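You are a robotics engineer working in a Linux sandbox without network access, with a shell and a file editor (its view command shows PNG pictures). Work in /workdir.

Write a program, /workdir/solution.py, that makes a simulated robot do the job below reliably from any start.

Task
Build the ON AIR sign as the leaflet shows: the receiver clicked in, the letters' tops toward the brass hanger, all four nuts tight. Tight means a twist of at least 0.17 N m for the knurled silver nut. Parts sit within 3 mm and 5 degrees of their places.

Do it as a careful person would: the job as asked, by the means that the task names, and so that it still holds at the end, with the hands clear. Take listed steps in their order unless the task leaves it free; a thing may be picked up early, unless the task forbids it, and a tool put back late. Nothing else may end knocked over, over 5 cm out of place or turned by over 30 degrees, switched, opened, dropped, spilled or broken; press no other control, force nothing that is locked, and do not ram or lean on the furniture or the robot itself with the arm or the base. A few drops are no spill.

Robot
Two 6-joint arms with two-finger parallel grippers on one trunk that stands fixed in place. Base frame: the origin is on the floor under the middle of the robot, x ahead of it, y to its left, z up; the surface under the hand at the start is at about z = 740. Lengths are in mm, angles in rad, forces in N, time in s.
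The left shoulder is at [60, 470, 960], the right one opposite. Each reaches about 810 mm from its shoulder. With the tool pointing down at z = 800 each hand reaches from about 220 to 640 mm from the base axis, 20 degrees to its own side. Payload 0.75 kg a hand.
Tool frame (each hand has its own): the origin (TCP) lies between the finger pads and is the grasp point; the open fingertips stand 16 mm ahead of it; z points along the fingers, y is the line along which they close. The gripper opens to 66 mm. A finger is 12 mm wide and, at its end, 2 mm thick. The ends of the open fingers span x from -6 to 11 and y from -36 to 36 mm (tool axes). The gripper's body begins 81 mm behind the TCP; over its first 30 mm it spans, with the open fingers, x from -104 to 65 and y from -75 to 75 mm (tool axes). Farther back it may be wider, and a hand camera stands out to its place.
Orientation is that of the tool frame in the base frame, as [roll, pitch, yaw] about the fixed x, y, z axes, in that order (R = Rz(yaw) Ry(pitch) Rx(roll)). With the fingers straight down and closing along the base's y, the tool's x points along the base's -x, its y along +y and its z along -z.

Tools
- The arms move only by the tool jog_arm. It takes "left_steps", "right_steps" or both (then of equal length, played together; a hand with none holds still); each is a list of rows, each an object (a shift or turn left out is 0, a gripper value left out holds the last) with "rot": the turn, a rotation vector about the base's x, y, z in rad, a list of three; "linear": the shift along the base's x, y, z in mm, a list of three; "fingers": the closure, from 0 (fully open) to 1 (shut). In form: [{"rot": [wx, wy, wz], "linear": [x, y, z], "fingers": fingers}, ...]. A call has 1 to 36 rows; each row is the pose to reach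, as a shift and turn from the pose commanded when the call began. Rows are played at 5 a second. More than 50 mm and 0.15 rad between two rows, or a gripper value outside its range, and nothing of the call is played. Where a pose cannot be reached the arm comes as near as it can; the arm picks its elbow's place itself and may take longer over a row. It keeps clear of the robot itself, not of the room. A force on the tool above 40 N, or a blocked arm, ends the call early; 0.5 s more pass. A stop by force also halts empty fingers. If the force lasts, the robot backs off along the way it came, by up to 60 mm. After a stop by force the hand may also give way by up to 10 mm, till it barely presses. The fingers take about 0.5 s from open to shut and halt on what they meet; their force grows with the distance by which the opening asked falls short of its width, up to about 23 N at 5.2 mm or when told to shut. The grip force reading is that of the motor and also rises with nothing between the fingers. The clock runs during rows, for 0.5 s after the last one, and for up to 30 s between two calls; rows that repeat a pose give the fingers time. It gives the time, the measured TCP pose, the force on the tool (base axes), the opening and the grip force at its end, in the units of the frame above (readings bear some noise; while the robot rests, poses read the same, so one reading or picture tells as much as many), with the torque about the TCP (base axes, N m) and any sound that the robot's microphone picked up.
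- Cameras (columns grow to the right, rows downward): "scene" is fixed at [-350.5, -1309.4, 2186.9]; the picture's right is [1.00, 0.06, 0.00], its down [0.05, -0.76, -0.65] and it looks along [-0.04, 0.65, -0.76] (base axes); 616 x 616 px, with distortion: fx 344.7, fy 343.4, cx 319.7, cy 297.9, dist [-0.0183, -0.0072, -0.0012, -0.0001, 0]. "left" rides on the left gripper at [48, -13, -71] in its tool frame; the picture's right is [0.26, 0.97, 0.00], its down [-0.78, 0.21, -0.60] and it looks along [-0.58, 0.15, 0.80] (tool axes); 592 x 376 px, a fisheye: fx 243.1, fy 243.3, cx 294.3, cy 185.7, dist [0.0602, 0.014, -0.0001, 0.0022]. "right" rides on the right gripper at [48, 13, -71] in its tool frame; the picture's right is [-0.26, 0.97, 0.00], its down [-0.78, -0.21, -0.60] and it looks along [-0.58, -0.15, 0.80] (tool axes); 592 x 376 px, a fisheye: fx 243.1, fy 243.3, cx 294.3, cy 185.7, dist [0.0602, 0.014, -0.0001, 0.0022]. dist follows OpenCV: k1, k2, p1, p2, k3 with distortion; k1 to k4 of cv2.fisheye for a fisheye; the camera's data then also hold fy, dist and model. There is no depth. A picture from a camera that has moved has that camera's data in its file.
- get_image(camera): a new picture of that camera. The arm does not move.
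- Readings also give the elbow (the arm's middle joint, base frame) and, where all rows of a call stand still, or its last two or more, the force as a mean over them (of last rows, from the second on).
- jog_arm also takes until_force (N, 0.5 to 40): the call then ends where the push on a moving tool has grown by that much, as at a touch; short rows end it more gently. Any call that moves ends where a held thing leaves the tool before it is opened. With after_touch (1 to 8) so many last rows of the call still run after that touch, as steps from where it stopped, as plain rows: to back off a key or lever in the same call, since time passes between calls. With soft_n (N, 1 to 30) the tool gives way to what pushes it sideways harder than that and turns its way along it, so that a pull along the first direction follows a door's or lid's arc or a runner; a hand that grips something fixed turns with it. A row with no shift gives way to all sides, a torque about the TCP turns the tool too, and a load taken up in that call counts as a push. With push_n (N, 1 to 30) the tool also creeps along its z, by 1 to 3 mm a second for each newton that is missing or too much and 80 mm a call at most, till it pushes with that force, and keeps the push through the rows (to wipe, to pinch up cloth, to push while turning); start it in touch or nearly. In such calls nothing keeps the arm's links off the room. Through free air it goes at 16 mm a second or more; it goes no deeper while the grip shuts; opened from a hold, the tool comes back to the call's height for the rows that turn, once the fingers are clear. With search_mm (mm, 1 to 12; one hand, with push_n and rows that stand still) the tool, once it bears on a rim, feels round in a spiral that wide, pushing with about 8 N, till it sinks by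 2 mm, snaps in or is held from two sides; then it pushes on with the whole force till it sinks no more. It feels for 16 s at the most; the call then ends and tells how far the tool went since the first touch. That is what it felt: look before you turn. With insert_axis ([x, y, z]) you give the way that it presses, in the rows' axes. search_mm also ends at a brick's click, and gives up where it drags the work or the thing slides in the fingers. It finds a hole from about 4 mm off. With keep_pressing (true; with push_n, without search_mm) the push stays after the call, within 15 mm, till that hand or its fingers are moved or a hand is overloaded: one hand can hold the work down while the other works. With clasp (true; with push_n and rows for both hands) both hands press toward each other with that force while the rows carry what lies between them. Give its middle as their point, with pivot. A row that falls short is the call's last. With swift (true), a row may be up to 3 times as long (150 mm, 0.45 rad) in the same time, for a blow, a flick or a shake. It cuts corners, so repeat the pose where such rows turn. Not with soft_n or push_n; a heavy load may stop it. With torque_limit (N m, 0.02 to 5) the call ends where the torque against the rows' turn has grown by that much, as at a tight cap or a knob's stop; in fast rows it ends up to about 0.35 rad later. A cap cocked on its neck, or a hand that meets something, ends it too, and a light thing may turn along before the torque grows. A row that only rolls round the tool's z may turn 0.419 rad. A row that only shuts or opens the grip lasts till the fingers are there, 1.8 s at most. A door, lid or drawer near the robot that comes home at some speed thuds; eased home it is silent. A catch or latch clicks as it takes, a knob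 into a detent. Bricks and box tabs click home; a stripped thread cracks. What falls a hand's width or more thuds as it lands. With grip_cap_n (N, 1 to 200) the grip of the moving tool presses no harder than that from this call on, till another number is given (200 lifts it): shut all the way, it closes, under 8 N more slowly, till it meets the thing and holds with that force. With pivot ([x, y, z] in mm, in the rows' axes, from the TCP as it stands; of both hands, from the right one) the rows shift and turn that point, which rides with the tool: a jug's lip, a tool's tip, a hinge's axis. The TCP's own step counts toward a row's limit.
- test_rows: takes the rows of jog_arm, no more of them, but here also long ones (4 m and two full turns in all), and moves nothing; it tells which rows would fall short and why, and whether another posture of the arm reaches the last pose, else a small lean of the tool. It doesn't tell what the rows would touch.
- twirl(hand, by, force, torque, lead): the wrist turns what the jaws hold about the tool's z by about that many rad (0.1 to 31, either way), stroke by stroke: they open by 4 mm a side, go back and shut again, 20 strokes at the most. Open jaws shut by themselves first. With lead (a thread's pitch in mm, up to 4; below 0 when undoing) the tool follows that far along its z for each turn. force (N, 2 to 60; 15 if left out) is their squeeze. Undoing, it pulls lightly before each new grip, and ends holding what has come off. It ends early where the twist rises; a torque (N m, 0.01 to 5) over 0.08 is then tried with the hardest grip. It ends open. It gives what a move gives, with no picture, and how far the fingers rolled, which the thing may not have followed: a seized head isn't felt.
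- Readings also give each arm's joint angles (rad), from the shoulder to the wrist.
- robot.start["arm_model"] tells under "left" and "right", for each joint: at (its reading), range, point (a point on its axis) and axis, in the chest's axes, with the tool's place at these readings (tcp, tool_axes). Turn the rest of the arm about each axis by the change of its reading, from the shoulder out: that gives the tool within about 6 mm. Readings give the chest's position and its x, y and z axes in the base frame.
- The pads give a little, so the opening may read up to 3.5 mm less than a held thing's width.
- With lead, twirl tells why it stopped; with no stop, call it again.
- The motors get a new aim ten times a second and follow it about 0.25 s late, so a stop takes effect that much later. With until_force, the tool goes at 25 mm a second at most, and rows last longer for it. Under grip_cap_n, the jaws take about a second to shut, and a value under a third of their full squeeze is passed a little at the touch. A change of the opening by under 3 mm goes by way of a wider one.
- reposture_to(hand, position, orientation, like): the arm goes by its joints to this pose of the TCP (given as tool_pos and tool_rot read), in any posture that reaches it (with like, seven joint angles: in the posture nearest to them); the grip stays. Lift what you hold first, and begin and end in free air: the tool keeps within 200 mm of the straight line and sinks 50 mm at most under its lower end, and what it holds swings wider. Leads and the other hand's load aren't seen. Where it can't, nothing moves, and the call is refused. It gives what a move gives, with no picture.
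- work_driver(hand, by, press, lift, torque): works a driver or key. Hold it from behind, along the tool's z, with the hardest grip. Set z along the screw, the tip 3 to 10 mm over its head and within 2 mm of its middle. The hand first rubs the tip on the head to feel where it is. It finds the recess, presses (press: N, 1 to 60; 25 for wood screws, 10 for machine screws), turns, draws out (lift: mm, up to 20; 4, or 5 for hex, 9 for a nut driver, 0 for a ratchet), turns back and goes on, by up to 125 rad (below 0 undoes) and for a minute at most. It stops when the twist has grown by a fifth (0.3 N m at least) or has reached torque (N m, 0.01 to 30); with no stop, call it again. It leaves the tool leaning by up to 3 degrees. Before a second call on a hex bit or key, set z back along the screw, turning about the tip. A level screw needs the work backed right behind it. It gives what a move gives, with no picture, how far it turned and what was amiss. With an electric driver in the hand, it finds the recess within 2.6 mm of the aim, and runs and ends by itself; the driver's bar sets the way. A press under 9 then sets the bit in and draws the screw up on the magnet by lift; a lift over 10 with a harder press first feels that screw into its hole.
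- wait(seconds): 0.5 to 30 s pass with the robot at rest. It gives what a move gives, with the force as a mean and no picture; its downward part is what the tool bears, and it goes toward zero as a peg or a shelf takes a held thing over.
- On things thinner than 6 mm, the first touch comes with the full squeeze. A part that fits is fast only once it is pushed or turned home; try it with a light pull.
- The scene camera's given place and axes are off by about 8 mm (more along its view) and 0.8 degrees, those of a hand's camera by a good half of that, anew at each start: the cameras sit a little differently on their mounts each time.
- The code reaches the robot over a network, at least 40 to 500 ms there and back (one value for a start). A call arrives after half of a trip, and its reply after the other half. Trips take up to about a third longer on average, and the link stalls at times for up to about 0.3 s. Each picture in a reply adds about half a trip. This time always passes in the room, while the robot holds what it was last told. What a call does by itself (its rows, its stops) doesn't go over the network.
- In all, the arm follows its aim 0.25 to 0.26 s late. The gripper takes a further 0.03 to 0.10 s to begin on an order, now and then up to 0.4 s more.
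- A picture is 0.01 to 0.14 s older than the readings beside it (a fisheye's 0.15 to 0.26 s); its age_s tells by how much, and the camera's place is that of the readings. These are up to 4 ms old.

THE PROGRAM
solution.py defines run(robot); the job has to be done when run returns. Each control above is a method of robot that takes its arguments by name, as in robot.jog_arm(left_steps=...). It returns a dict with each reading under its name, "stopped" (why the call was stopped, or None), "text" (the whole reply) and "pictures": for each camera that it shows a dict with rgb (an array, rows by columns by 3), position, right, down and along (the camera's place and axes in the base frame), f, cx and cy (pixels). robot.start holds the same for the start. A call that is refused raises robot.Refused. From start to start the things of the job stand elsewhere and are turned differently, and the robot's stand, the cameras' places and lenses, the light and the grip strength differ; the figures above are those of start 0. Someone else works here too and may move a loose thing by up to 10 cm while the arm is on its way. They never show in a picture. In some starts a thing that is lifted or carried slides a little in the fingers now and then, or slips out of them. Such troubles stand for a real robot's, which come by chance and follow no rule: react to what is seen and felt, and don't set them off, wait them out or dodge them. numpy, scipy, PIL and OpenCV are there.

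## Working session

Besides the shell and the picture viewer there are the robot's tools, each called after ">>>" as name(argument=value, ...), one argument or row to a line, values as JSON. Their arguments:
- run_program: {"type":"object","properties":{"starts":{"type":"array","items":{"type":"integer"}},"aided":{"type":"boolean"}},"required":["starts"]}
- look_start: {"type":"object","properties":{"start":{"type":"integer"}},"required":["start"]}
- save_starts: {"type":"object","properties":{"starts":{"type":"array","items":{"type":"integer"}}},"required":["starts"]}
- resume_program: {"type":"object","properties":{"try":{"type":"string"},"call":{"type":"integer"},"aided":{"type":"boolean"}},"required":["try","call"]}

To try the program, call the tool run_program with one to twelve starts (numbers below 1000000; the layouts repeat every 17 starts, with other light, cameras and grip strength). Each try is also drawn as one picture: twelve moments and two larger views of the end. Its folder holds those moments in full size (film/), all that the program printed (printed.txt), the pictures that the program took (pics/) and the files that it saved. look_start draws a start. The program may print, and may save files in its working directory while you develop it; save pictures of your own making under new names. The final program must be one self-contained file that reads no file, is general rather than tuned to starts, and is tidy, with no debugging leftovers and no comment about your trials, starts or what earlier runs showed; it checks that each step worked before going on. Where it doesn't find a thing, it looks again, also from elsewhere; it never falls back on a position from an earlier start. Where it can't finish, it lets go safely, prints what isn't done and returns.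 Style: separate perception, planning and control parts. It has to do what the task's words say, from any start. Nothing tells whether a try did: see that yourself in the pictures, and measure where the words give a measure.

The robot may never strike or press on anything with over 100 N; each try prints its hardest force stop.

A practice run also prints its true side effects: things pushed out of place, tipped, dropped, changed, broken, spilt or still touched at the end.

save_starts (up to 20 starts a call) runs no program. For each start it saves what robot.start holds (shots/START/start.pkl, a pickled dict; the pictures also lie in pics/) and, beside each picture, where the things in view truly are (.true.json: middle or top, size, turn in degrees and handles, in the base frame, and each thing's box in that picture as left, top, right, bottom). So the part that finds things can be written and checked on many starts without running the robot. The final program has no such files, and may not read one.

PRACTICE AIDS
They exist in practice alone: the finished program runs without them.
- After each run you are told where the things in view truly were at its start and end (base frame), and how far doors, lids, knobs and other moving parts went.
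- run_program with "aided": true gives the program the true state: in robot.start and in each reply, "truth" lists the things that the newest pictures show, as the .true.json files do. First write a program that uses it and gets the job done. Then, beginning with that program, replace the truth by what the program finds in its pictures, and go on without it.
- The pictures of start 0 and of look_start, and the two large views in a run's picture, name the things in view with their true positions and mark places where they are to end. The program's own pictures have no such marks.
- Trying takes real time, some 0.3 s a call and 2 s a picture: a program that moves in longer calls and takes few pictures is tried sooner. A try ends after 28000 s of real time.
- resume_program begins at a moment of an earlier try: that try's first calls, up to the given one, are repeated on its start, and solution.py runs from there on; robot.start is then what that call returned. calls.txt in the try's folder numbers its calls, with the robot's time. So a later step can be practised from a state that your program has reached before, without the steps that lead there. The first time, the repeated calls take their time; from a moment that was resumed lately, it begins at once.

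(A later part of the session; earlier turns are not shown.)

>>> run_program(
  starts=[0,1,2,4,5,7,8,9,11,12,13,15],
)

```text
start 0: the program ran to its end; ended at 59 s after 42 calls; force stops 0; side effects: none; picture: runs/005_start0/film.png
truly, at the start (base frame, mm): studded back board middle [473.0, -115.0, 774.0], turned -91.0 degrees; gold frame middle [495.0, 190.0, 757.0], turned -90.0 degrees; lettered clear plate middle [492.0, -442.0, 759.0], turned 72.0 degrees; long silver spacer middle [314.0, 126.0, 752.0], turned -136.0 degrees; short black spacer middle [292.0, 72.0, 747.0], turned -123.0 degrees; long silver spacer middle [347.0, -156.0, 752.0], turned 145.0 degrees; short black spacer middle [349.0, -264.0, 747.0], turned -14.0 degrees; long silver spacer middle [241.0, 162.0, 752.0], turned -100.0 degrees; short black spacer middle [444.0, 48.0, 747.0], turned -152.0 degrees; long silver spacer middle [354.0, -330.0, 752.0], turned -100.0 degrees; short black spacer middle [272.0, -436.0, 747.0], turned -129.0 degrees; white receiver middle [325.0, -97.0, 748.0], turned -106.0 degrees; knurled silver nut middle [318.0, 170.0, 747.0], turned -9.0 degrees; knurled silver nut middle [279.0, -328.0, 747.0], turned 93.0 degrees; knurled silver nut middle [606.0, 32.0, 747.0], turned 114.0 degrees; knurled silver nut middle [250.0, -200.0, 747.0], turned 160.0 degrees
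truly, at the end (base frame, mm): studded back board middle [473.0, -115.0, 774.0], turned -91.0 degrees; gold frame middle [495.0, 190.0, 757.0], turned -90.0 degrees; lettered clear plate middle [492.0, -442.0, 759.0], turned 72.0 degrees; long silver spacer middle [314.0, 126.0, 752.0], turned -136.0 degrees; long silver spacer middle [347.0, -156.0, 752.0], turned 145.0 degrees; short black spacer middle [349.0, -264.0, 747.0], turned -14.0 degrees; short black spacer middle [444.0, 48.0, 747.0], turned -152.0 degrees; long silver spacer middle [354.0, -330.0, 752.0], turned -100.0 degrees; short black spacer middle [272.0, -436.0, 747.0], turned -129.0 degrees; white receiver middle [325.0, -97.0, 748.0], turned -106.0 degrees; knurled silver nut middle [318.0, 170.0, 747.0], turned -9.0 degrees; knurled silver nut middle [279.0, -328.0, 747.0], turned 93.0 degrees; knurled silver nut middle [250.0, -200.0, 747.0], turned 160.0 degrees; shipping label middle [458.0, 555.0, 815.0], turned -90.0 degrees; label feeder middle [496.0, 555.0, 777.0], turned -90.0 degrees; teal mailer right inner wall middle [365.0, 706.0, 741.0], turned to 0.0 degrees (shut 90.0, open 0.0)
truly, parts that move: teal mailer right inner wall turns from 90 (shut) to 0 (open) degrees: 0 at the start, 0 to 0 on the way, 0 at the end; teal mailer right wall top turns from 90 (shut) to 0 (open) degrees: 0 at the start, 0 to 0 on the way, 0 at the end; teal mailer right outer wall turns from 90 (shut) to 0 (open) degrees: -0 at the start, -0 to -0 on the way, -0 at the end; teal mailer right back ear turns from 90 (shut) to 0 (open) degrees: 0 at the start, 0 to 0 on the way, 0 at the end

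start 1: the program ran to its end; ended at 58 s after 42 calls; force stops 0; side effects: none; picture: runs/005_start1/film.png
truly, at the start (base frame, mm): studded back board middle [509.0, -26.0, 774.0], turned 130.0 degrees; gold frame middle [545.0, 240.0, 757.0], turned -90.0 degrees; lettered clear plate middle [467.0, -407.0, 759.0], turned -83.0 degrees; long silver spacer middle [351.0, 180.0, 752.0], turned 28.0 degrees; short black spacer middle [424.0, 248.0, 747.0], turned 111.0 degrees; long silver spacer middle [302.0, 28.0, 752.0], turned -117.0 degrees; short black spacer middle [377.0, -421.0, 747.0], turned 41.0 degrees; long silver spacer middle [389.0, -190.0, 752.0], turned 173.0 degrees; short black spacer middle [343.0, 56.0, 747.0], turned -171.0 degrees; long silver spacer middle [306.0, 97.0, 752.0], turned 141.0 degrees; short black spacer middle [321.0, -291.0, 747.0], turned 132.0 degrees; white receiver middle [333.0, -50.0, 748.0], turned -103.0 degrees; knurled silver nut middle [363.0, 238.0, 747.0], turned 11.0 degrees; knurled silver nut middle [408.0, -370.0, 747.0], turned -166.0 degrees; knurled silver nut middle [298.0, 189.0, 747.0], turned 53.0 degrees; knurled silver nut middle [343.0, -227.0, 747.0], turned 6.0 degrees
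truly, at the end (base frame, mm): studded back board middle [509.0, -26.0, 774.0], turned 130.0 degrees; gold frame middle [545.0, 240.0, 757.0], turned -90.0 degrees; lettered clear plate middle [467.0, -407.0, 759.0], turned -83.0 degrees; long silver spacer middle [351.0, 180.0, 752.0], turned 28.0 degrees; short black spacer middle [424.0, 248.0, 747.0], turned 111.0 degrees; short black spacer middle [377.0, -421.0, 747.0], turned 41.0 degrees; long silver spacer middle [389.0, -190.0, 752.0], turned 173.0 degrees; short black spacer middle [321.0, -291.0, 747.0], turned 132.0 degrees; white receiver middle [333.0, -50.0, 748.0], turned -103.0 degrees; knurled silver nut middle [363.0, 238.0, 747.0], turned 11.0 degrees; knurled silver nut middle [408.0, -370.0, 747.0], turned -166.0 degrees; knurled silver nut middle [298.0, 189.0, 747.0], turned 53.0 degrees; knurled silver nut middle [343.0, -227.0, 747.0], turned 6.0 degrees; shipping label middle [508.0, 605.0, 815.0], turned -90.0 degrees; label feeder middle [546.0, 605.0, 777.0], turned -90.0 degrees; teal mailer right inner wall middle [415.0, 756.0, 741.0], turned to 0.0 degrees (shut 90.0, open 0.0)
truly, parts that move: teal mailer right inner wall turns from 90 (shut) to 0 (open) degrees: 0 at the start, 0 to 0 on the way, 0 at the end; teal mailer right wall top turns from 90 (shut) to 0 (open) degrees: 0 at the start, 0 to 0 on the way, 0 at the end

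start 2: the program ran to its end; ended at 49 s after 42 calls; force stops 0; side effects: none; picture: runs/005_start2/film.png
truly, at the start (base frame, mm): studded back board middle [437.0, -80.0, 774.0], turned -90.0 degrees; gold frame middle [495.0, 190.0, 757.0], turned -90.0 degrees; lettered clear plate middle [552.0, -422.0, 761.0], turned -79.0 degrees; long silver spacer middle [371.0, 177.0, 752.0], turned 90.0 degrees; short black spacer middle [319.0, 44.0, 747.0], turned 80.0 degrees; long silver spacer middle [291.0, -361.0, 752.0], turned -55.0 degrees; short black spacer middle [263.0, -205.0, 747.0], turned 146.0 degrees; long silver spacer middle [358.0, 137.0, 752.0], turned -130.0 degrees; short black spacer middle [278.0, -63.0, 747.0], turned -19.0 degrees; short black spacer middle [275.0, -424.0, 747.0], turned 93.0 degrees; white receiver middle [354.0, -300.0, 748.0], turned 41.0 degrees; knurled silver nut middle [286.0, 208.0, 747.0], turned -170.0 degrees; knurled silver nut middle [488.0, -247.0, 747.0], turned 88.0 degrees; knurled silver nut middle [369.0, 84.0, 747.0], turned 22.0 degrees; knurled silver nut middle [308.0, -129.0, 747.0], turned -50.0 degrees; studio sign leaflet middle [713.0, 32.0, 873.0], turned -91.0 degrees
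truly, at the end (base frame, mm): studded back board middle [437.0, -80.0, 774.0], turned -90.0 degrees; gold frame middle [495.0, 190.0, 757.0], turned -90.0 degrees; lettered clear plate middle [552.0, -422.0, 761.0], turned -79.0 degrees; long silver spacer middle [371.0, 177.0, 752.0], turned 90.0 degrees; long silver spacer middle [291.0, -361.0, 752.0], turned -55.0 degrees; short black spacer middle [263.0, -205.0, 747.0], turned 146.0 degrees; long silver spacer middle [358.0, 137.0, 752.0], turned -130.0 degrees; long silver spacer middle [560.0, -166.0, 752.0], turned -126.0 degrees; short black spacer middle [275.0, -424.0, 747.0], turned 93.0 degrees; white receiver middle [354.0, -300.0, 748.0], turned 41.0 degrees; knurled silver nut middle [286.0, 208.0, 747.0], turned -170.0 degrees; knurled silver nut middle [488.0, -247.0, 747.0], turned 88.0 degrees; knurled silver nut middle [369.0, 84.0, 747.0], turned 22.0 degrees; knurled silver nut middle [308.0, -129.0, 747.0], turned -50.0 degrees; shipping label middle [458.0, 555.0, 815.0], turned -90.0 degrees; label feeder middle [496.0, 555.0, 777.0], turned -90.0 degrees
truly, parts that move: teal mailer right inner wall turns from 90 (shut) to 0 (open) degrees: 0 at the start, 0 to 0 on the way, 0 at the end; teal mailer right wall top turns from 90 (shut) to 0 (open) degrees: 0 at the start, 0 to 0 on the way, 0 at the end; teal mailer right outer wall turns from 90 (shut) to 0 (open) degrees: -0 at the start, -0 to -0 on the way, -0 at the end

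start 4: the program ran to its end; ended at 49 s after 42 calls; force stops 0; side effects: none; picture: runs/005_start4/film.png
truly, at the start (base frame, mm): studded back board middle [543.0, 20.0, 774.0], turned -5.0 degrees; gold frame middle [545.0, 340.0, 757.0], turned -90.0 degrees; lettered clear plate middle [428.0, -187.0, 759.0], turned -174.0 degrees; long silver spacer middle [359.0, 133.0, 752.0], turned 70.0 degrees; short black spacer middle [490.0, 176.0, 747.0], turned -93.0 degrees; long silver spacer middle [290.0, 6.0, 752.0], turned -11.0 degrees; short black spacer middle [419.0, -360.0, 747.0], turned 22.0 degrees; long silver spacer middle [358.0, 203.0, 752.0], turned 18.0 degrees; short black spacer middle [338.0, 310.0, 747.0], turned -11.0 degrees; long silver spacer middle [377.0, -350.0, 752.0], turned 134.0 degrees; short black spacer middle [288.0, -309.0, 747.0], turned 164.0 degrees; white receiver middle [352.0, 56.0, 748.0], turned 141.0 degrees; knurled silver nut middle [299.0, 167.0, 747.0], turned 9.0 degrees; knurled silver nut middle [350.0, 2.0, 747.0], turned -180.0 degrees; knurled silver nut middle [386.0, 360.0, 747.0], turned -67.0 degrees; knurled silver nut middle [347.0, -55.0, 747.0], turned -148.0 degrees
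truly, at the end (base frame, mm): studded back board middle [543.0, 20.0, 774.0], turned -5.0 degrees; gold frame middle [545.0, 340.0, 757.0], turned -90.0 degrees; lettered clear plate middle [428.0, -187.0, 759.0], turned -174.0 degrees; long silver spacer middle [359.0, 133.0, 752.0], turned 70.0 degrees; short black spacer middle [490.0, 176.0, 747.0], turned -93.0 degrees; short black spacer middle [419.0, -360.0, 747.0], turned 22.0 degrees; long silver spacer middle [358.0, 203.0, 752.0], turned 18.0 degrees; short black spacer middle [338.0, 310.0, 747.0], turned -11.0 degrees; long silver spacer middle [377.0, -350.0, 752.0], turned 134.0 degrees; short black spacer middle [288.0, -309.0, 747.0], turned 164.0 degrees; white receiver middle [352.0, 56.0, 748.0], turned 141.0 degrees; knurled silver nut middle [299.0, 167.0, 747.0], turned 9.0 degrees; knurled silver nut middle [386.0, 360.0, 747.0], turned -67.0 degrees; knurled silver nut middle [347.0, -55.0, 747.0], turned -148.0 degrees; shipping label middle [508.0, 705.0, 815.0], turned -90.0 degrees; label feeder middle [546.0, 705.0, 777.0], turned -90.0 degrees

start 5: the program ran to its end; ended at 69 s after 42 calls; force stops 0; side effects: none; picture: runs/005_start5/film.png
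truly, at the start (base frame, mm): studded back board middle [475.0, 46.0, 774.0], turned -98.0 degrees; gold frame middle [545.0, 340.0, 757.0], turned -90.0 degrees; lettered clear plate middle [525.0, -291.0, 759.0], turned -171.0 degrees; long silver spacer middle [604.0, 203.0, 752.0], turned -5.0 degrees; short black spacer middle [439.0, 223.0, 747.0], turned 152.0 degrees; long silver spacer middle [373.0, -359.0, 752.0], turned -99.0 degrees; short black spacer middle [398.0, -239.0, 747.0], turned -121.0 degrees; long silver spacer middle [333.0, 25.0, 752.0], turned -166.0 degrees; short black spacer middle [414.0, 280.0, 747.0], turned 75.0 degrees; long silver spacer middle [313.0, -216.0, 752.0], turned 166.0 degrees; short black spacer middle [294.0, 75.0, 747.0], turned 1.0 degrees; white receiver middle [315.0, -86.0, 748.0], turned 119.0 degrees; knurled silver nut middle [396.0, 374.0, 747.0], turned 139.0 degrees; knurled silver nut middle [371.0, -139.0, 747.0], turned -172.0 degrees; knurled silver nut middle [305.0, 376.0, 747.0], turned -123.0 degrees; knurled silver nut middle [377.0, -312.0, 747.0], turned -85.0 degrees
truly, at the end (base frame, mm): studded back board middle [475.0, 46.0, 774.0], turned -98.0 degrees; gold frame middle [545.0, 340.0, 757.0], turned -90.0 degrees; lettered clear plate middle [525.0, -291.0, 759.0], turned -171.0 degrees; short black spacer middle [439.0, 223.0, 747.0], turned 152.0 degrees; long silver spacer middle [373.0, -359.0, 752.0], turned -99.0 degrees; short black spacer middle [398.0, -239.0, 747.0], turned -121.0 degrees; short black spacer middle [414.0, 280.0, 747.0], turned 75.0 degrees; long silver spacer middle [313.0, -216.0, 752.0], turned 166.0 degrees; white receiver middle [315.0, -86.0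, 748.0], turned 119.0 degrees; knurled silver nut middle [396.0, 374.0, 747.0], turned 139.0 degrees; knurled silver nut middle [371.0, -139.0, 747.0], turned -172.0 degrees; knurled silver nut middle [305.0, 376.0, 747.0], turned -123.0 degrees; knurled silver nut middle [377.0, -312.0, 747.0], turned -85.0 degrees; shipping label middle [508.0, 705.0, 815.0], turned -90.0 degrees; label feeder middle [546.0, 705.0, 777.0], turned -90.0 degrees

start 7: the program ran to its end; ended at 57 s after 42 calls; force stops 0; side effects: none; picture: runs/005_start7/film.png
truly, at the start (base frame, mm): studded back board middle [477.0, 198.0, 774.0], turned 179.0 degrees; gold frame middle [545.0, 440.0, 757.0], turned -90.0 degrees; lettered clear plate middle [542.0, -149.0, 762.0], turned 113.0 degrees; long silver spacer middle [298.0, 271.0, 752.0], turned 107.0 degrees; short black spacer middle [425.0, 355.0, 747.0], turned -119.0 degrees; long silver spacer middle [333.0, -45.0, 752.0], turned 173.0 degrees; short black spacer middle [341.0, -121.0, 747.0], turned -167.0 degrees; long silver spacer middle [431.0, 414.0, 752.0], turned -31.0 degrees; short black spacer middle [629.0, 300.0, 747.0], turned 161.0 degrees; long silver spacer middle [299.0, -104.0, 752.0], turned 173.0 degrees; short black spacer middle [464.0, -199.0, 747.0], turned 41.0 degrees; white receiver middle [314.0, 466.0, 748.0], turned 116.0 degrees; knurled silver nut middle [642.0, 167.0, 747.0], turned 115.0 degrees; knurled silver nut middle [401.0, 47.0, 747.0], turned 29.0 degrees; knurled silver nut middle [343.0, 101.0, 747.0], turned 73.0 degrees; knurled silver nut middle [405.0, -122.0, 747.0], turned -180.0 degrees
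truly, at the end (base frame, mm): studded back board middle [477.0, 198.0, 774.0], turned 179.0 degrees; gold frame middle [545.0, 440.0, 757.0], turned -90.0 degrees; lettered clear plate middle [542.0, -149.0, 762.0], turned 113.0 degrees; long silver spacer middle [298.0, 271.0, 752.0], turned 107.0 degrees; short black spacer middle [425.0, 355.0, 747.0], turned -119.0 degrees; short black spacer middle [341.0, -121.0, 747.0], turned -167.0 degrees; long silver spacer middle [431.0, 414.0, 752.0], turned -31.0 degrees; short black spacer middle [629.0, 300.0, 747.0], turned 161.0 degrees; long silver spacer middle [299.0, -104.0, 752.0], turned 173.0 degrees; short black spacer middle [464.0, -199.0, 747.0], turned 41.0 degrees; white receiver middle [314.0, 466.0, 748.0], turned 116.0 degrees; knurled silver nut middle [401.0, 47.0, 747.0], turned 29.0 degrees; knurled silver nut middle [343.0, 101.0, 747.0], turned 73.0 degrees; knurled silver nut middle [405.0, -122.0, 747.0], turned -180.0 degrees; studio sign leaflet middle [783.0, 233.0, 873.0], turned -89.0 degrees; shipping label middle [508.0, 805.0, 815.0], turned -90.0 degrees

start 8: the program ran to its end; ended at 57 s after 42 calls; force stops 0; side effects: none; picture: runs/005_start8/film.png
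truly, at the start (base frame, mm): studded back board middle [535.0, -74.0, 774.0], turned -167.0 degrees; gold frame middle [545.0, 240.0, 757.0], turned -90.0 degrees; lettered clear plate middle [447.0, -309.0, 762.0], turned -98.0 degrees; long silver spacer middle [409.0, 279.0, 752.0], turned -150.0 degrees; short black spacer middle [381.0, -113.0, 747.0], turned -92.0 degrees; long silver spacer middle [341.0, -121.0, 752.0], turned -39.0 degrees; short black spacer middle [386.0, -29.0, 747.0], turned 46.0 degrees; long silver spacer middle [435.0, 118.0, 752.0], turned 148.0 degrees; short black spacer middle [555.0, 70.0, 747.0], turned -178.0 degrees; long silver spacer middle [325.0, -360.0, 752.0], turned 9.0 degrees; short black spacer middle [408.0, -393.0, 747.0], turned 7.0 degrees; white receiver middle [626.0, 75.0, 748.0], turned -61.0 degrees; knurled silver nut middle [411.0, 375.0, 747.0], turned 85.0 degrees; knurled silver nut middle [296.0, -145.0, 747.0], turned -156.0 degrees; knurled silver nut middle [358.0, 174.0, 747.0], turned 164.0 degrees; knurled silver nut middle [320.0, -9.0, 747.0], turned 105.0 degrees
truly, at the end (base frame, mm): studded back board middle [535.0, -74.0, 774.0], turned -167.0 degrees; gold frame middle [545.0, 240.0, 757.0], turned -90.0 degrees; lettered clear plate middle [447.0, -309.0, 762.0], turned -98.0 degrees; long silver spacer middle [409.0, 279.0, 752.0], turned -150.0 degrees; short black spacer middle [381.0, -113.0, 747.0], turned -92.0 degrees; long silver spacer middle [341.0, -121.0, 752.0], turned -39.0 degrees; short black spacer middle [386.0, -29.0, 747.0], turned 46.0 degrees; long silver spacer middle [435.0, 118.0, 752.0], turned 148.0 degrees; short black spacer middle [555.0, 70.0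, 747.0], turned -178.0 degrees; long silver spacer middle [325.0, -360.0, 752.0], turned 9.0 degrees; short black spacer middle [408.0, -393.0, 747.0], turned 7.0 degrees; white receiver middle [626.0, 75.0, 748.0], turned -61.0 degrees; knurled silver nut middle [411.0, 375.0, 747.0], turned 85.0 degrees; knurled silver nut middle [296.0, -145.0, 747.0], turned -156.0 degrees; knurled silver nut middle [358.0, 174.0, 747.0], turned 164.0 degrees; shipping label middle [508.0, 605.0, 815.0], turned -90.0 degrees
truly, parts that move: teal mailer right inner wall turns from 90 (shut) to 0 (open) degrees: 0 at the start, 0 to 0 on the way, 0 at the end; teal mailer right wall top turns from 90 (shut) to 0 (open) degrees: 0 at the start, 0 to 0 on the way, 0 at the end

start 9: the program ran to its end; ended at 57 s after 42 calls; force stops 0; side effects: none; picture: runs/005_start9/film.png
truly, at the start (base frame, mm): studded back board middle [467.0, 19.0, 774.0], turned -178.0 degrees; gold frame middle [545.0, 240.0, 757.0], turned -90.0 degrees; lettered clear plate middle [513.0, -366.0, 762.0], turned -138.0 degrees; long silver spacer middle [335.0, 174.0, 752.0], turned 68.0 degrees; short black spacer middle [625.0, -25.0, 747.0], turned 16.0 degrees; long silver spacer middle [522.0, -138.0, 752.0], turned 116.0 degrees; short black spacer middle [323.0, -157.0, 747.0], turned -12.0 degrees; long silver spacer middle [627.0, 56.0, 752.0], turned 33.0 degrees; short black spacer middle [331.0, -45.0, 747.0], turned -83.0 degrees; long silver spacer middle [364.0, -186.0, 752.0], turned 173.0 degrees; short black spacer middle [462.0, -414.0, 747.0], turned 26.0 degrees; white receiver middle [420.0, 171.0, 748.0], turned -96.0 degrees; knurled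 silver nut middle [312.0, 46.0, 747.0], turned 95.0 degrees; knurled silver nut middle [576.0, -133.0, 747.0], turned -61.0 degrees; knurled silver nut middle [393.0, 288.0, 747.0], turned 18.0 degrees; knurled silver nut middle [412.0, -183.0, 747.0], turned -37.0 degrees
truly, at the end (base frame, mm): studded back board middle [467.0, 19.0, 774.0], turned -178.0 degrees; gold frame middle [545.0, 240.0, 757.0], turned -90.0 degrees; lettered clear plate middle [513.0, -366.0, 762.0], turned -138.0 degrees; long silver spacer middle [335.0, 174.0, 752.0], turned 68.0 degrees; long silver spacer middle [522.0, -138.0, 752.0], turned 116.0 degrees; short black spacer middle [323.0, -157.0, 747.0], turned -12.0 degrees; short black spacer middle [331.0, -45.0, 747.0], turned -83.0 degrees; long silver spacer middle [364.0, -186.0, 752.0], turned 173.0 degrees; short black spacer middle [462.0, -414.0, 747.0], turned 26.0 degrees; white receiver middle [420.0, 171.0, 748.0], turned -96.0 degrees; knurled silver nut middle [393.0, 288.0, 747.0], turned 18.0 degrees; knurled silver nut middle [412.0, -183.0, 747.0], turned -37.0 degrees; shipping label middle [508.0, 605.0, 815.0], turned -90.0 degrees; label feeder middle [546.0, 605.0, 777.0], turned -90.0 degrees; teal mailer right inner wall middle [415.0, 756.0, 741.0], turned to 0.0 degrees (shut 90.0, open 0.0); teal mailer right wall top middle [415.0, 790.0, 741.0], turned to 0.0 degrees (shut 90.0, open 0.0)
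truly, parts that move: teal mailer right inner wall turns from 90 (shut) to 0 (open) degrees: 0 at the start, 0 to 0 on the way, 0 at the end; teal mailer right wall top turns from 90 (shut) to 0 (open) degrees: 0 at the start, 0 to 0 on the way, 0 at the end

start 11: the program ran to its end; ended at 62 s after 42 calls; force stops 0; side effects: none; picture: runs/005_start11/film.png
truly, at the start (base frame, mm): studded back board middle [451.0, -49.0, 774.0], turned -90.0 degrees; gold frame middle [495.0, 190.0, 757.0], turned -90.0 degrees; lettered clear plate middle [485.0, -386.0, 762.0], turned 135.0 degrees; long silver spacer middle [290.0, -168.0, 752.0], turned -79.0 degrees; short black spacer middle [571.0, -61.0, 747.0], turned -105.0 degrees; long silver spacer middle [246.0, -38.0, 752.0], turned 140.0 degrees; short black spacer middle [320.0, -349.0, 747.0], turned 66.0 degrees; long silver spacer middle [357.0, 233.0, 752.0], turned 49.0 degrees; short black spacer middle [291.0, 275.0, 747.0], turned 108.0 degrees; short black spacer middle [297.0, 41.0, 747.0], turned 78.0 degrees; white receiver middle [300.0, -128.0, 748.0], turned -4.0 degrees; knurled silver nut middle [339.0, 123.0, 747.0], turned -137.0 degrees; knurled silver nut middle [301.0, -276.0, 747.0], turned 61.0 degrees; knurled silver nut middle [303.0, -38.0, 747.0], turned 40.0 degrees; knurled silver nut middle [478.0, -188.0, 747.0], turned 78.0 degrees; studio sign leaflet middle [735.0, -109.0, 873.0], turned -93.0 degrees
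truly, at the end (base frame, mm): studded back board middle [451.0, -49.0, 774.0], turned -90.0 degrees; gold frame middle [495.0, 190.0, 757.0], turned -90.0 degrees; lettered clear plate middle [485.0, -386.0, 762.0], turned 135.0 degrees; long silver spacer middle [290.0, -168.0, 752.0], turned -79.0 degrees; short black spacer middle [571.0, -61.0, 747.0], turned -105.0 degrees; short black spacer middle [320.0, -349.0, 747.0], turned 66.0 degrees; long silver spacer middle [357.0, 233.0, 752.0], turned 49.0 degrees; short black spacer middle [291.0, 275.0, 747.0], turned 108.0 degrees; white receiver middle [300.0, -128.0, 748.0], turned -4.0 degrees; knurled silver nut middle [339.0, 123.0, 747.0], turned -137.0 degrees; knurled silver nut middle [301.0, -276.0, 747.0], turned 61.0 degrees; knurled silver nut middle [478.0, -188.0, 747.0], turned 78.0 degrees; shipping label middle [458.0, 555.0, 815.0], turned -90.0 degrees; label feeder middle [496.0, 555.0, 777.0], turned -90.0 degrees; teal mailer right inner wall middle [365.0, 706.0, 741.0], turned to 0.0 degrees (shut 90.0, open 0.0); teal mailer right wall top middle [365.0, 740.0, 741.0], turned to 0.0 degrees (shut 90.0, open 0.0)
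truly, parts that move: teal mailer right inner wall turns from 90 (shut) to 0 (open) degrees: 0 at the start, 0 to 0 on the way, 0 at the end; teal mailer right wall top turns from 90 (shut) to 0 (open) degrees: 0 at the start, 0 to 0 on the way, 0 at the end; teal mailer right outer wall turns from 90 (shut) to 0 (open) degrees: -0 at the start, -0 to -0 on the way, -0 at the end

start 12: the program ran to its end; ended at 62 s after 42 calls; force stops 0; side effects: none; picture: runs/005_start12/film.png
truly, at the start (base frame, mm): studded back board middle [495.0, 25.0, 774.0], turned -179.0 degrees; gold frame middle [545.0, 290.0, 757.0], turned -90.0 degrees; lettered clear plate middle [527.0, -372.0, 757.0], turned -165.0 degrees; long silver spacer middle [446.0, -150.0, 752.0], turned 55.0 degrees; short black spacer middle [294.0, 216.0, 747.0], turned -4.0 degrees; long silver spacer middle [548.0, -123.0, 752.0], turned 121.0 degrees; short black spacer middle [330.0, -55.0, 747.0], turned 15.0 degrees; long silver spacer middle [641.0, 110.0, 752.0], turned 23.0 degrees; long silver spacer middle [363.0, 59.0, 752.0], turned -104.0 degrees; short black spacer middle [363.0, -215.0, 747.0], turned 97.0 degrees; white receiver middle [344.0, 2.0, 748.0], turned -101.0 degrees; knurled silver nut middle [386.0, 180.0, 747.0], turned 108.0 degrees; knurled silver nut middle [610.0, -256.0, 747.0], turned 169.0 degrees; knurled silver nut middle [379.0, 332.0, 747.0], turned 6.0 degrees; knurled silver nut middle [328.0, -133.0, 747.0], turned -122.0 degrees
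truly, at the end (base frame, mm): studded back board middle [495.0, 25.0, 774.0], turned -179.0 degrees; gold frame middle [545.0, 290.0, 757.0], turned -90.0 degrees; lettered clear plate middle [527.0, -372.0, 757.0], turned -165.0 degrees; long silver spacer middle [446.0, -150.0, 752.0], turned 55.0 degrees; short black spacer middle [294.0, 216.0, 747.0], turned -4.0 degrees; long silver spacer middle [548.0, -123.0, 752.0], turned 121.0 degrees; long silver spacer middle [641.0, 110.0, 752.0], turned 23.0 degrees; short black spacer middle [429.0, 348.0, 747.0], turned -112.0 degrees; long silver spacer middle [363.0, 59.0, 752.0], turned -104.0 degrees; short black spacer middle [363.0, -215.0, 747.0], turned 97.0 degrees; white receiver middle [344.0, 2.0, 748.0], turned -101.0 degrees; knurled silver nut middle [386.0, 180.0, 747.0], turned 108.0 degrees; knurled silver nut middle [379.0, 332.0, 747.0], turned 6.0 degrees; knurled silver nut middle [328.0, -133.0, 747.0], turned -122.0 degrees; shipping label middle [508.0, 655.0, 815.0], turned -90.0 degrees; label feeder middle [546.0, 655.0, 777.0], turned -90.0 degrees

start 13: the program ran to its end; ended at 55 s after 42 calls; force stops 0; side effects: none; picture: runs/005_start13/film.png
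truly, at the start (base frame, mm): studded back board middle [428.0, -35.0, 774.0], turned -89.0 degrees; gold frame middle [495.0, 240.0, 757.0], turned -90.0 degrees; lettered clear plate middle [540.0, -390.0, 759.0], turned 172.0 degrees; long silver spacer middle [546.0, 35.0, 752.0], turned -107.0 degrees; short black spacer middle [266.0, -101.0, 747.0], turned -162.0 degrees; long silver spacer middle [285.0, -223.0, 752.0], turned -104.0 degrees; short black spacer middle [457.0, -169.0, 747.0], turned 14.0 degrees; long silver spacer middle [237.0, 224.0, 752.0], turned -74.0 degrees; short black spacer middle [260.0, 335.0, 747.0], turned -79.0 degrees; long silver spacer middle [359.0, -236.0, 752.0], turned 51.0 degrees; white receiver middle [328.0, 156.0, 748.0], turned 33.0 degrees; knurled silver nut middle [358.0, 256.0, 747.0], turned 15.0 degrees; knurled silver nut middle [298.0, -282.0, 747.0], turned 137.0 degrees; knurled silver nut middle [352.0, 321.0, 747.0], turned 105.0 degrees; knurled silver nut middle [303.0, -4.0, 747.0], turned -89.0 degrees
truly, at the end (base frame, mm): studded back board middle [428.0, -35.0, 774.0], turned -89.0 degrees; gold frame middle [495.0, 240.0, 757.0], turned -90.0 degrees; lettered clear plate middle [540.0, -390.0, 759.0], turned 172.0 degrees; long silver spacer middle [546.0, 35.0, 752.0], turned -107.0 degrees; long silver spacer middle [285.0, -223.0, 752.0], turned -104.0 degrees; short black spacer middle [457.0, -169.0, 747.0], turned 14.0 degrees; long silver spacer middle [237.0, 224.0, 752.0], turned -74.0 degrees; short black spacer middle [260.0, 335.0, 747.0], turned -79.0 degrees; long silver spacer middle [359.0, -236.0, 752.0], turned 51.0 degrees; short black spacer middle [548.0,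 -88.0, 747.0], turned -148.0 degrees; white receiver middle [328.0, 156.0, 748.0], turned 33.0 degrees; knurled silver nut middle [358.0, 256.0, 747.0], turned 15.0 degrees; knurled silver nut middle [298.0, -282.0, 747.0], turned 137.0 degrees; knurled silver nut middle [352.0, 321.0, 747.0], turned 105.0 degrees; shipping label middle [458.0, 605.0, 815.0], turned -90.0 degrees; label feeder middle [496.0, 605.0, 777.0], turned -90.0 degrees
truly, parts that move: teal mailer right inner wall turns from 90 (shut) to 0 (open) degrees: 0 at the start, 0 to 0 on the way, 0 at the end; teal mailer right wall top turns from 90 (shut) to 0 (open) degrees: 0 at the start, 0 to 0 on the way, 0 at the end

start 15: the program ran to its end; ended at 52 s after 42 calls; force stops 0; side effects: none; picture: runs/005_start15/film.png
truly, at the start (base frame, mm): studded back board middle [549.0, -79.0, 774.0], turned -2.0 degrees; gold frame middle [545.0, 190.0, 757.0], turned -90.0 degrees; lettered clear plate middle [321.0, -483.0, 761.0], turned 5.0 degrees; long silver spacer middle [384.0, -13.0, 752.0], turned 42.0 degrees; short black spacer middle [400.0, 228.0, 747.0], turned -33.0 degrees; long silver spacer middle [394.0, -285.0, 752.0], turned -140.0 degrees; short black spacer middle [437.0, -339.0, 747.0], turned 10.0 degrees; long silver spacer middle [318.0, 229.0, 752.0], turned 2.0 degrees; short black spacer middle [328.0, 31.0, 747.0], turned 91.0 degrees; long silver spacer middle [411.0, 144.0, 752.0], turned 18.0 degrees; short black spacer middle [636.0, -371.0, 747.0], turned 110.0 degrees; white receiver middle [366.0, -98.0, 748.0], turned 49.0 degrees; knurled silver nut middle [580.0, 46.0, 747.0], turned 113.0 degrees; knurled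 silver nut middle [400.0, -176.0, 747.0], turned -24.0 degrees; knurled silver nut middle [429.0, 79.0, 747.0], turned 115.0 degrees; knurled silver nut middle [336.0, -471.0, 747.0], turned 164.0 degrees
truly, at the end (base frame, mm): studded back board middle [549.0, -79.0, 774.0], turned -2.0 degrees; gold frame middle [545.0, 190.0, 757.0], turned -90.0 degrees; lettered clear plate middle [321.0, -483.0, 761.0], turned 5.0 degrees; long silver spacer middle [384.0, -13.0, 752.0], turned 42.0 degrees; short black spacer middle [400.0, 228.0, 747.0], turned -33.0 degrees; long silver spacer middle [394.0, -285.0, 752.0], turned -140.0 degrees; short black spacer middle [437.0, -339.0, 747.0], turned 10.0 degrees; long silver spacer middle [318.0, 229.0, 752.0], turned 2.0 degrees; short black spacer middle [328.0, 31.0, 747.0], turned 91.0 degrees; long silver spacer middle [411.0, 144.0, 752.0], turned 18.0 degrees; short black spacer middle [636.0, -371.0, 747.0], turned 110.0 degrees; white receiver middle [366.0, -98.0, 748.0], turned 49.0 degrees; knurled silver nut middle [400.0, -176.0, 747.0], turned -24.0 degrees; knurled silver nut middle [429.0, 79.0, 747.0], turned 115.0 degrees; knurled silver nut middle [336.0, -471.0, 747.0], turned 164.0 degrees; shipping label middle [508.0, 555.0, 815.0], turned -90.0 degrees
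truly, parts that move: teal mailer right inner wall turns from 90 (shut) to 0 (open) degrees: 0 at the start, 0 to 0 on the way, 0 at the end
```

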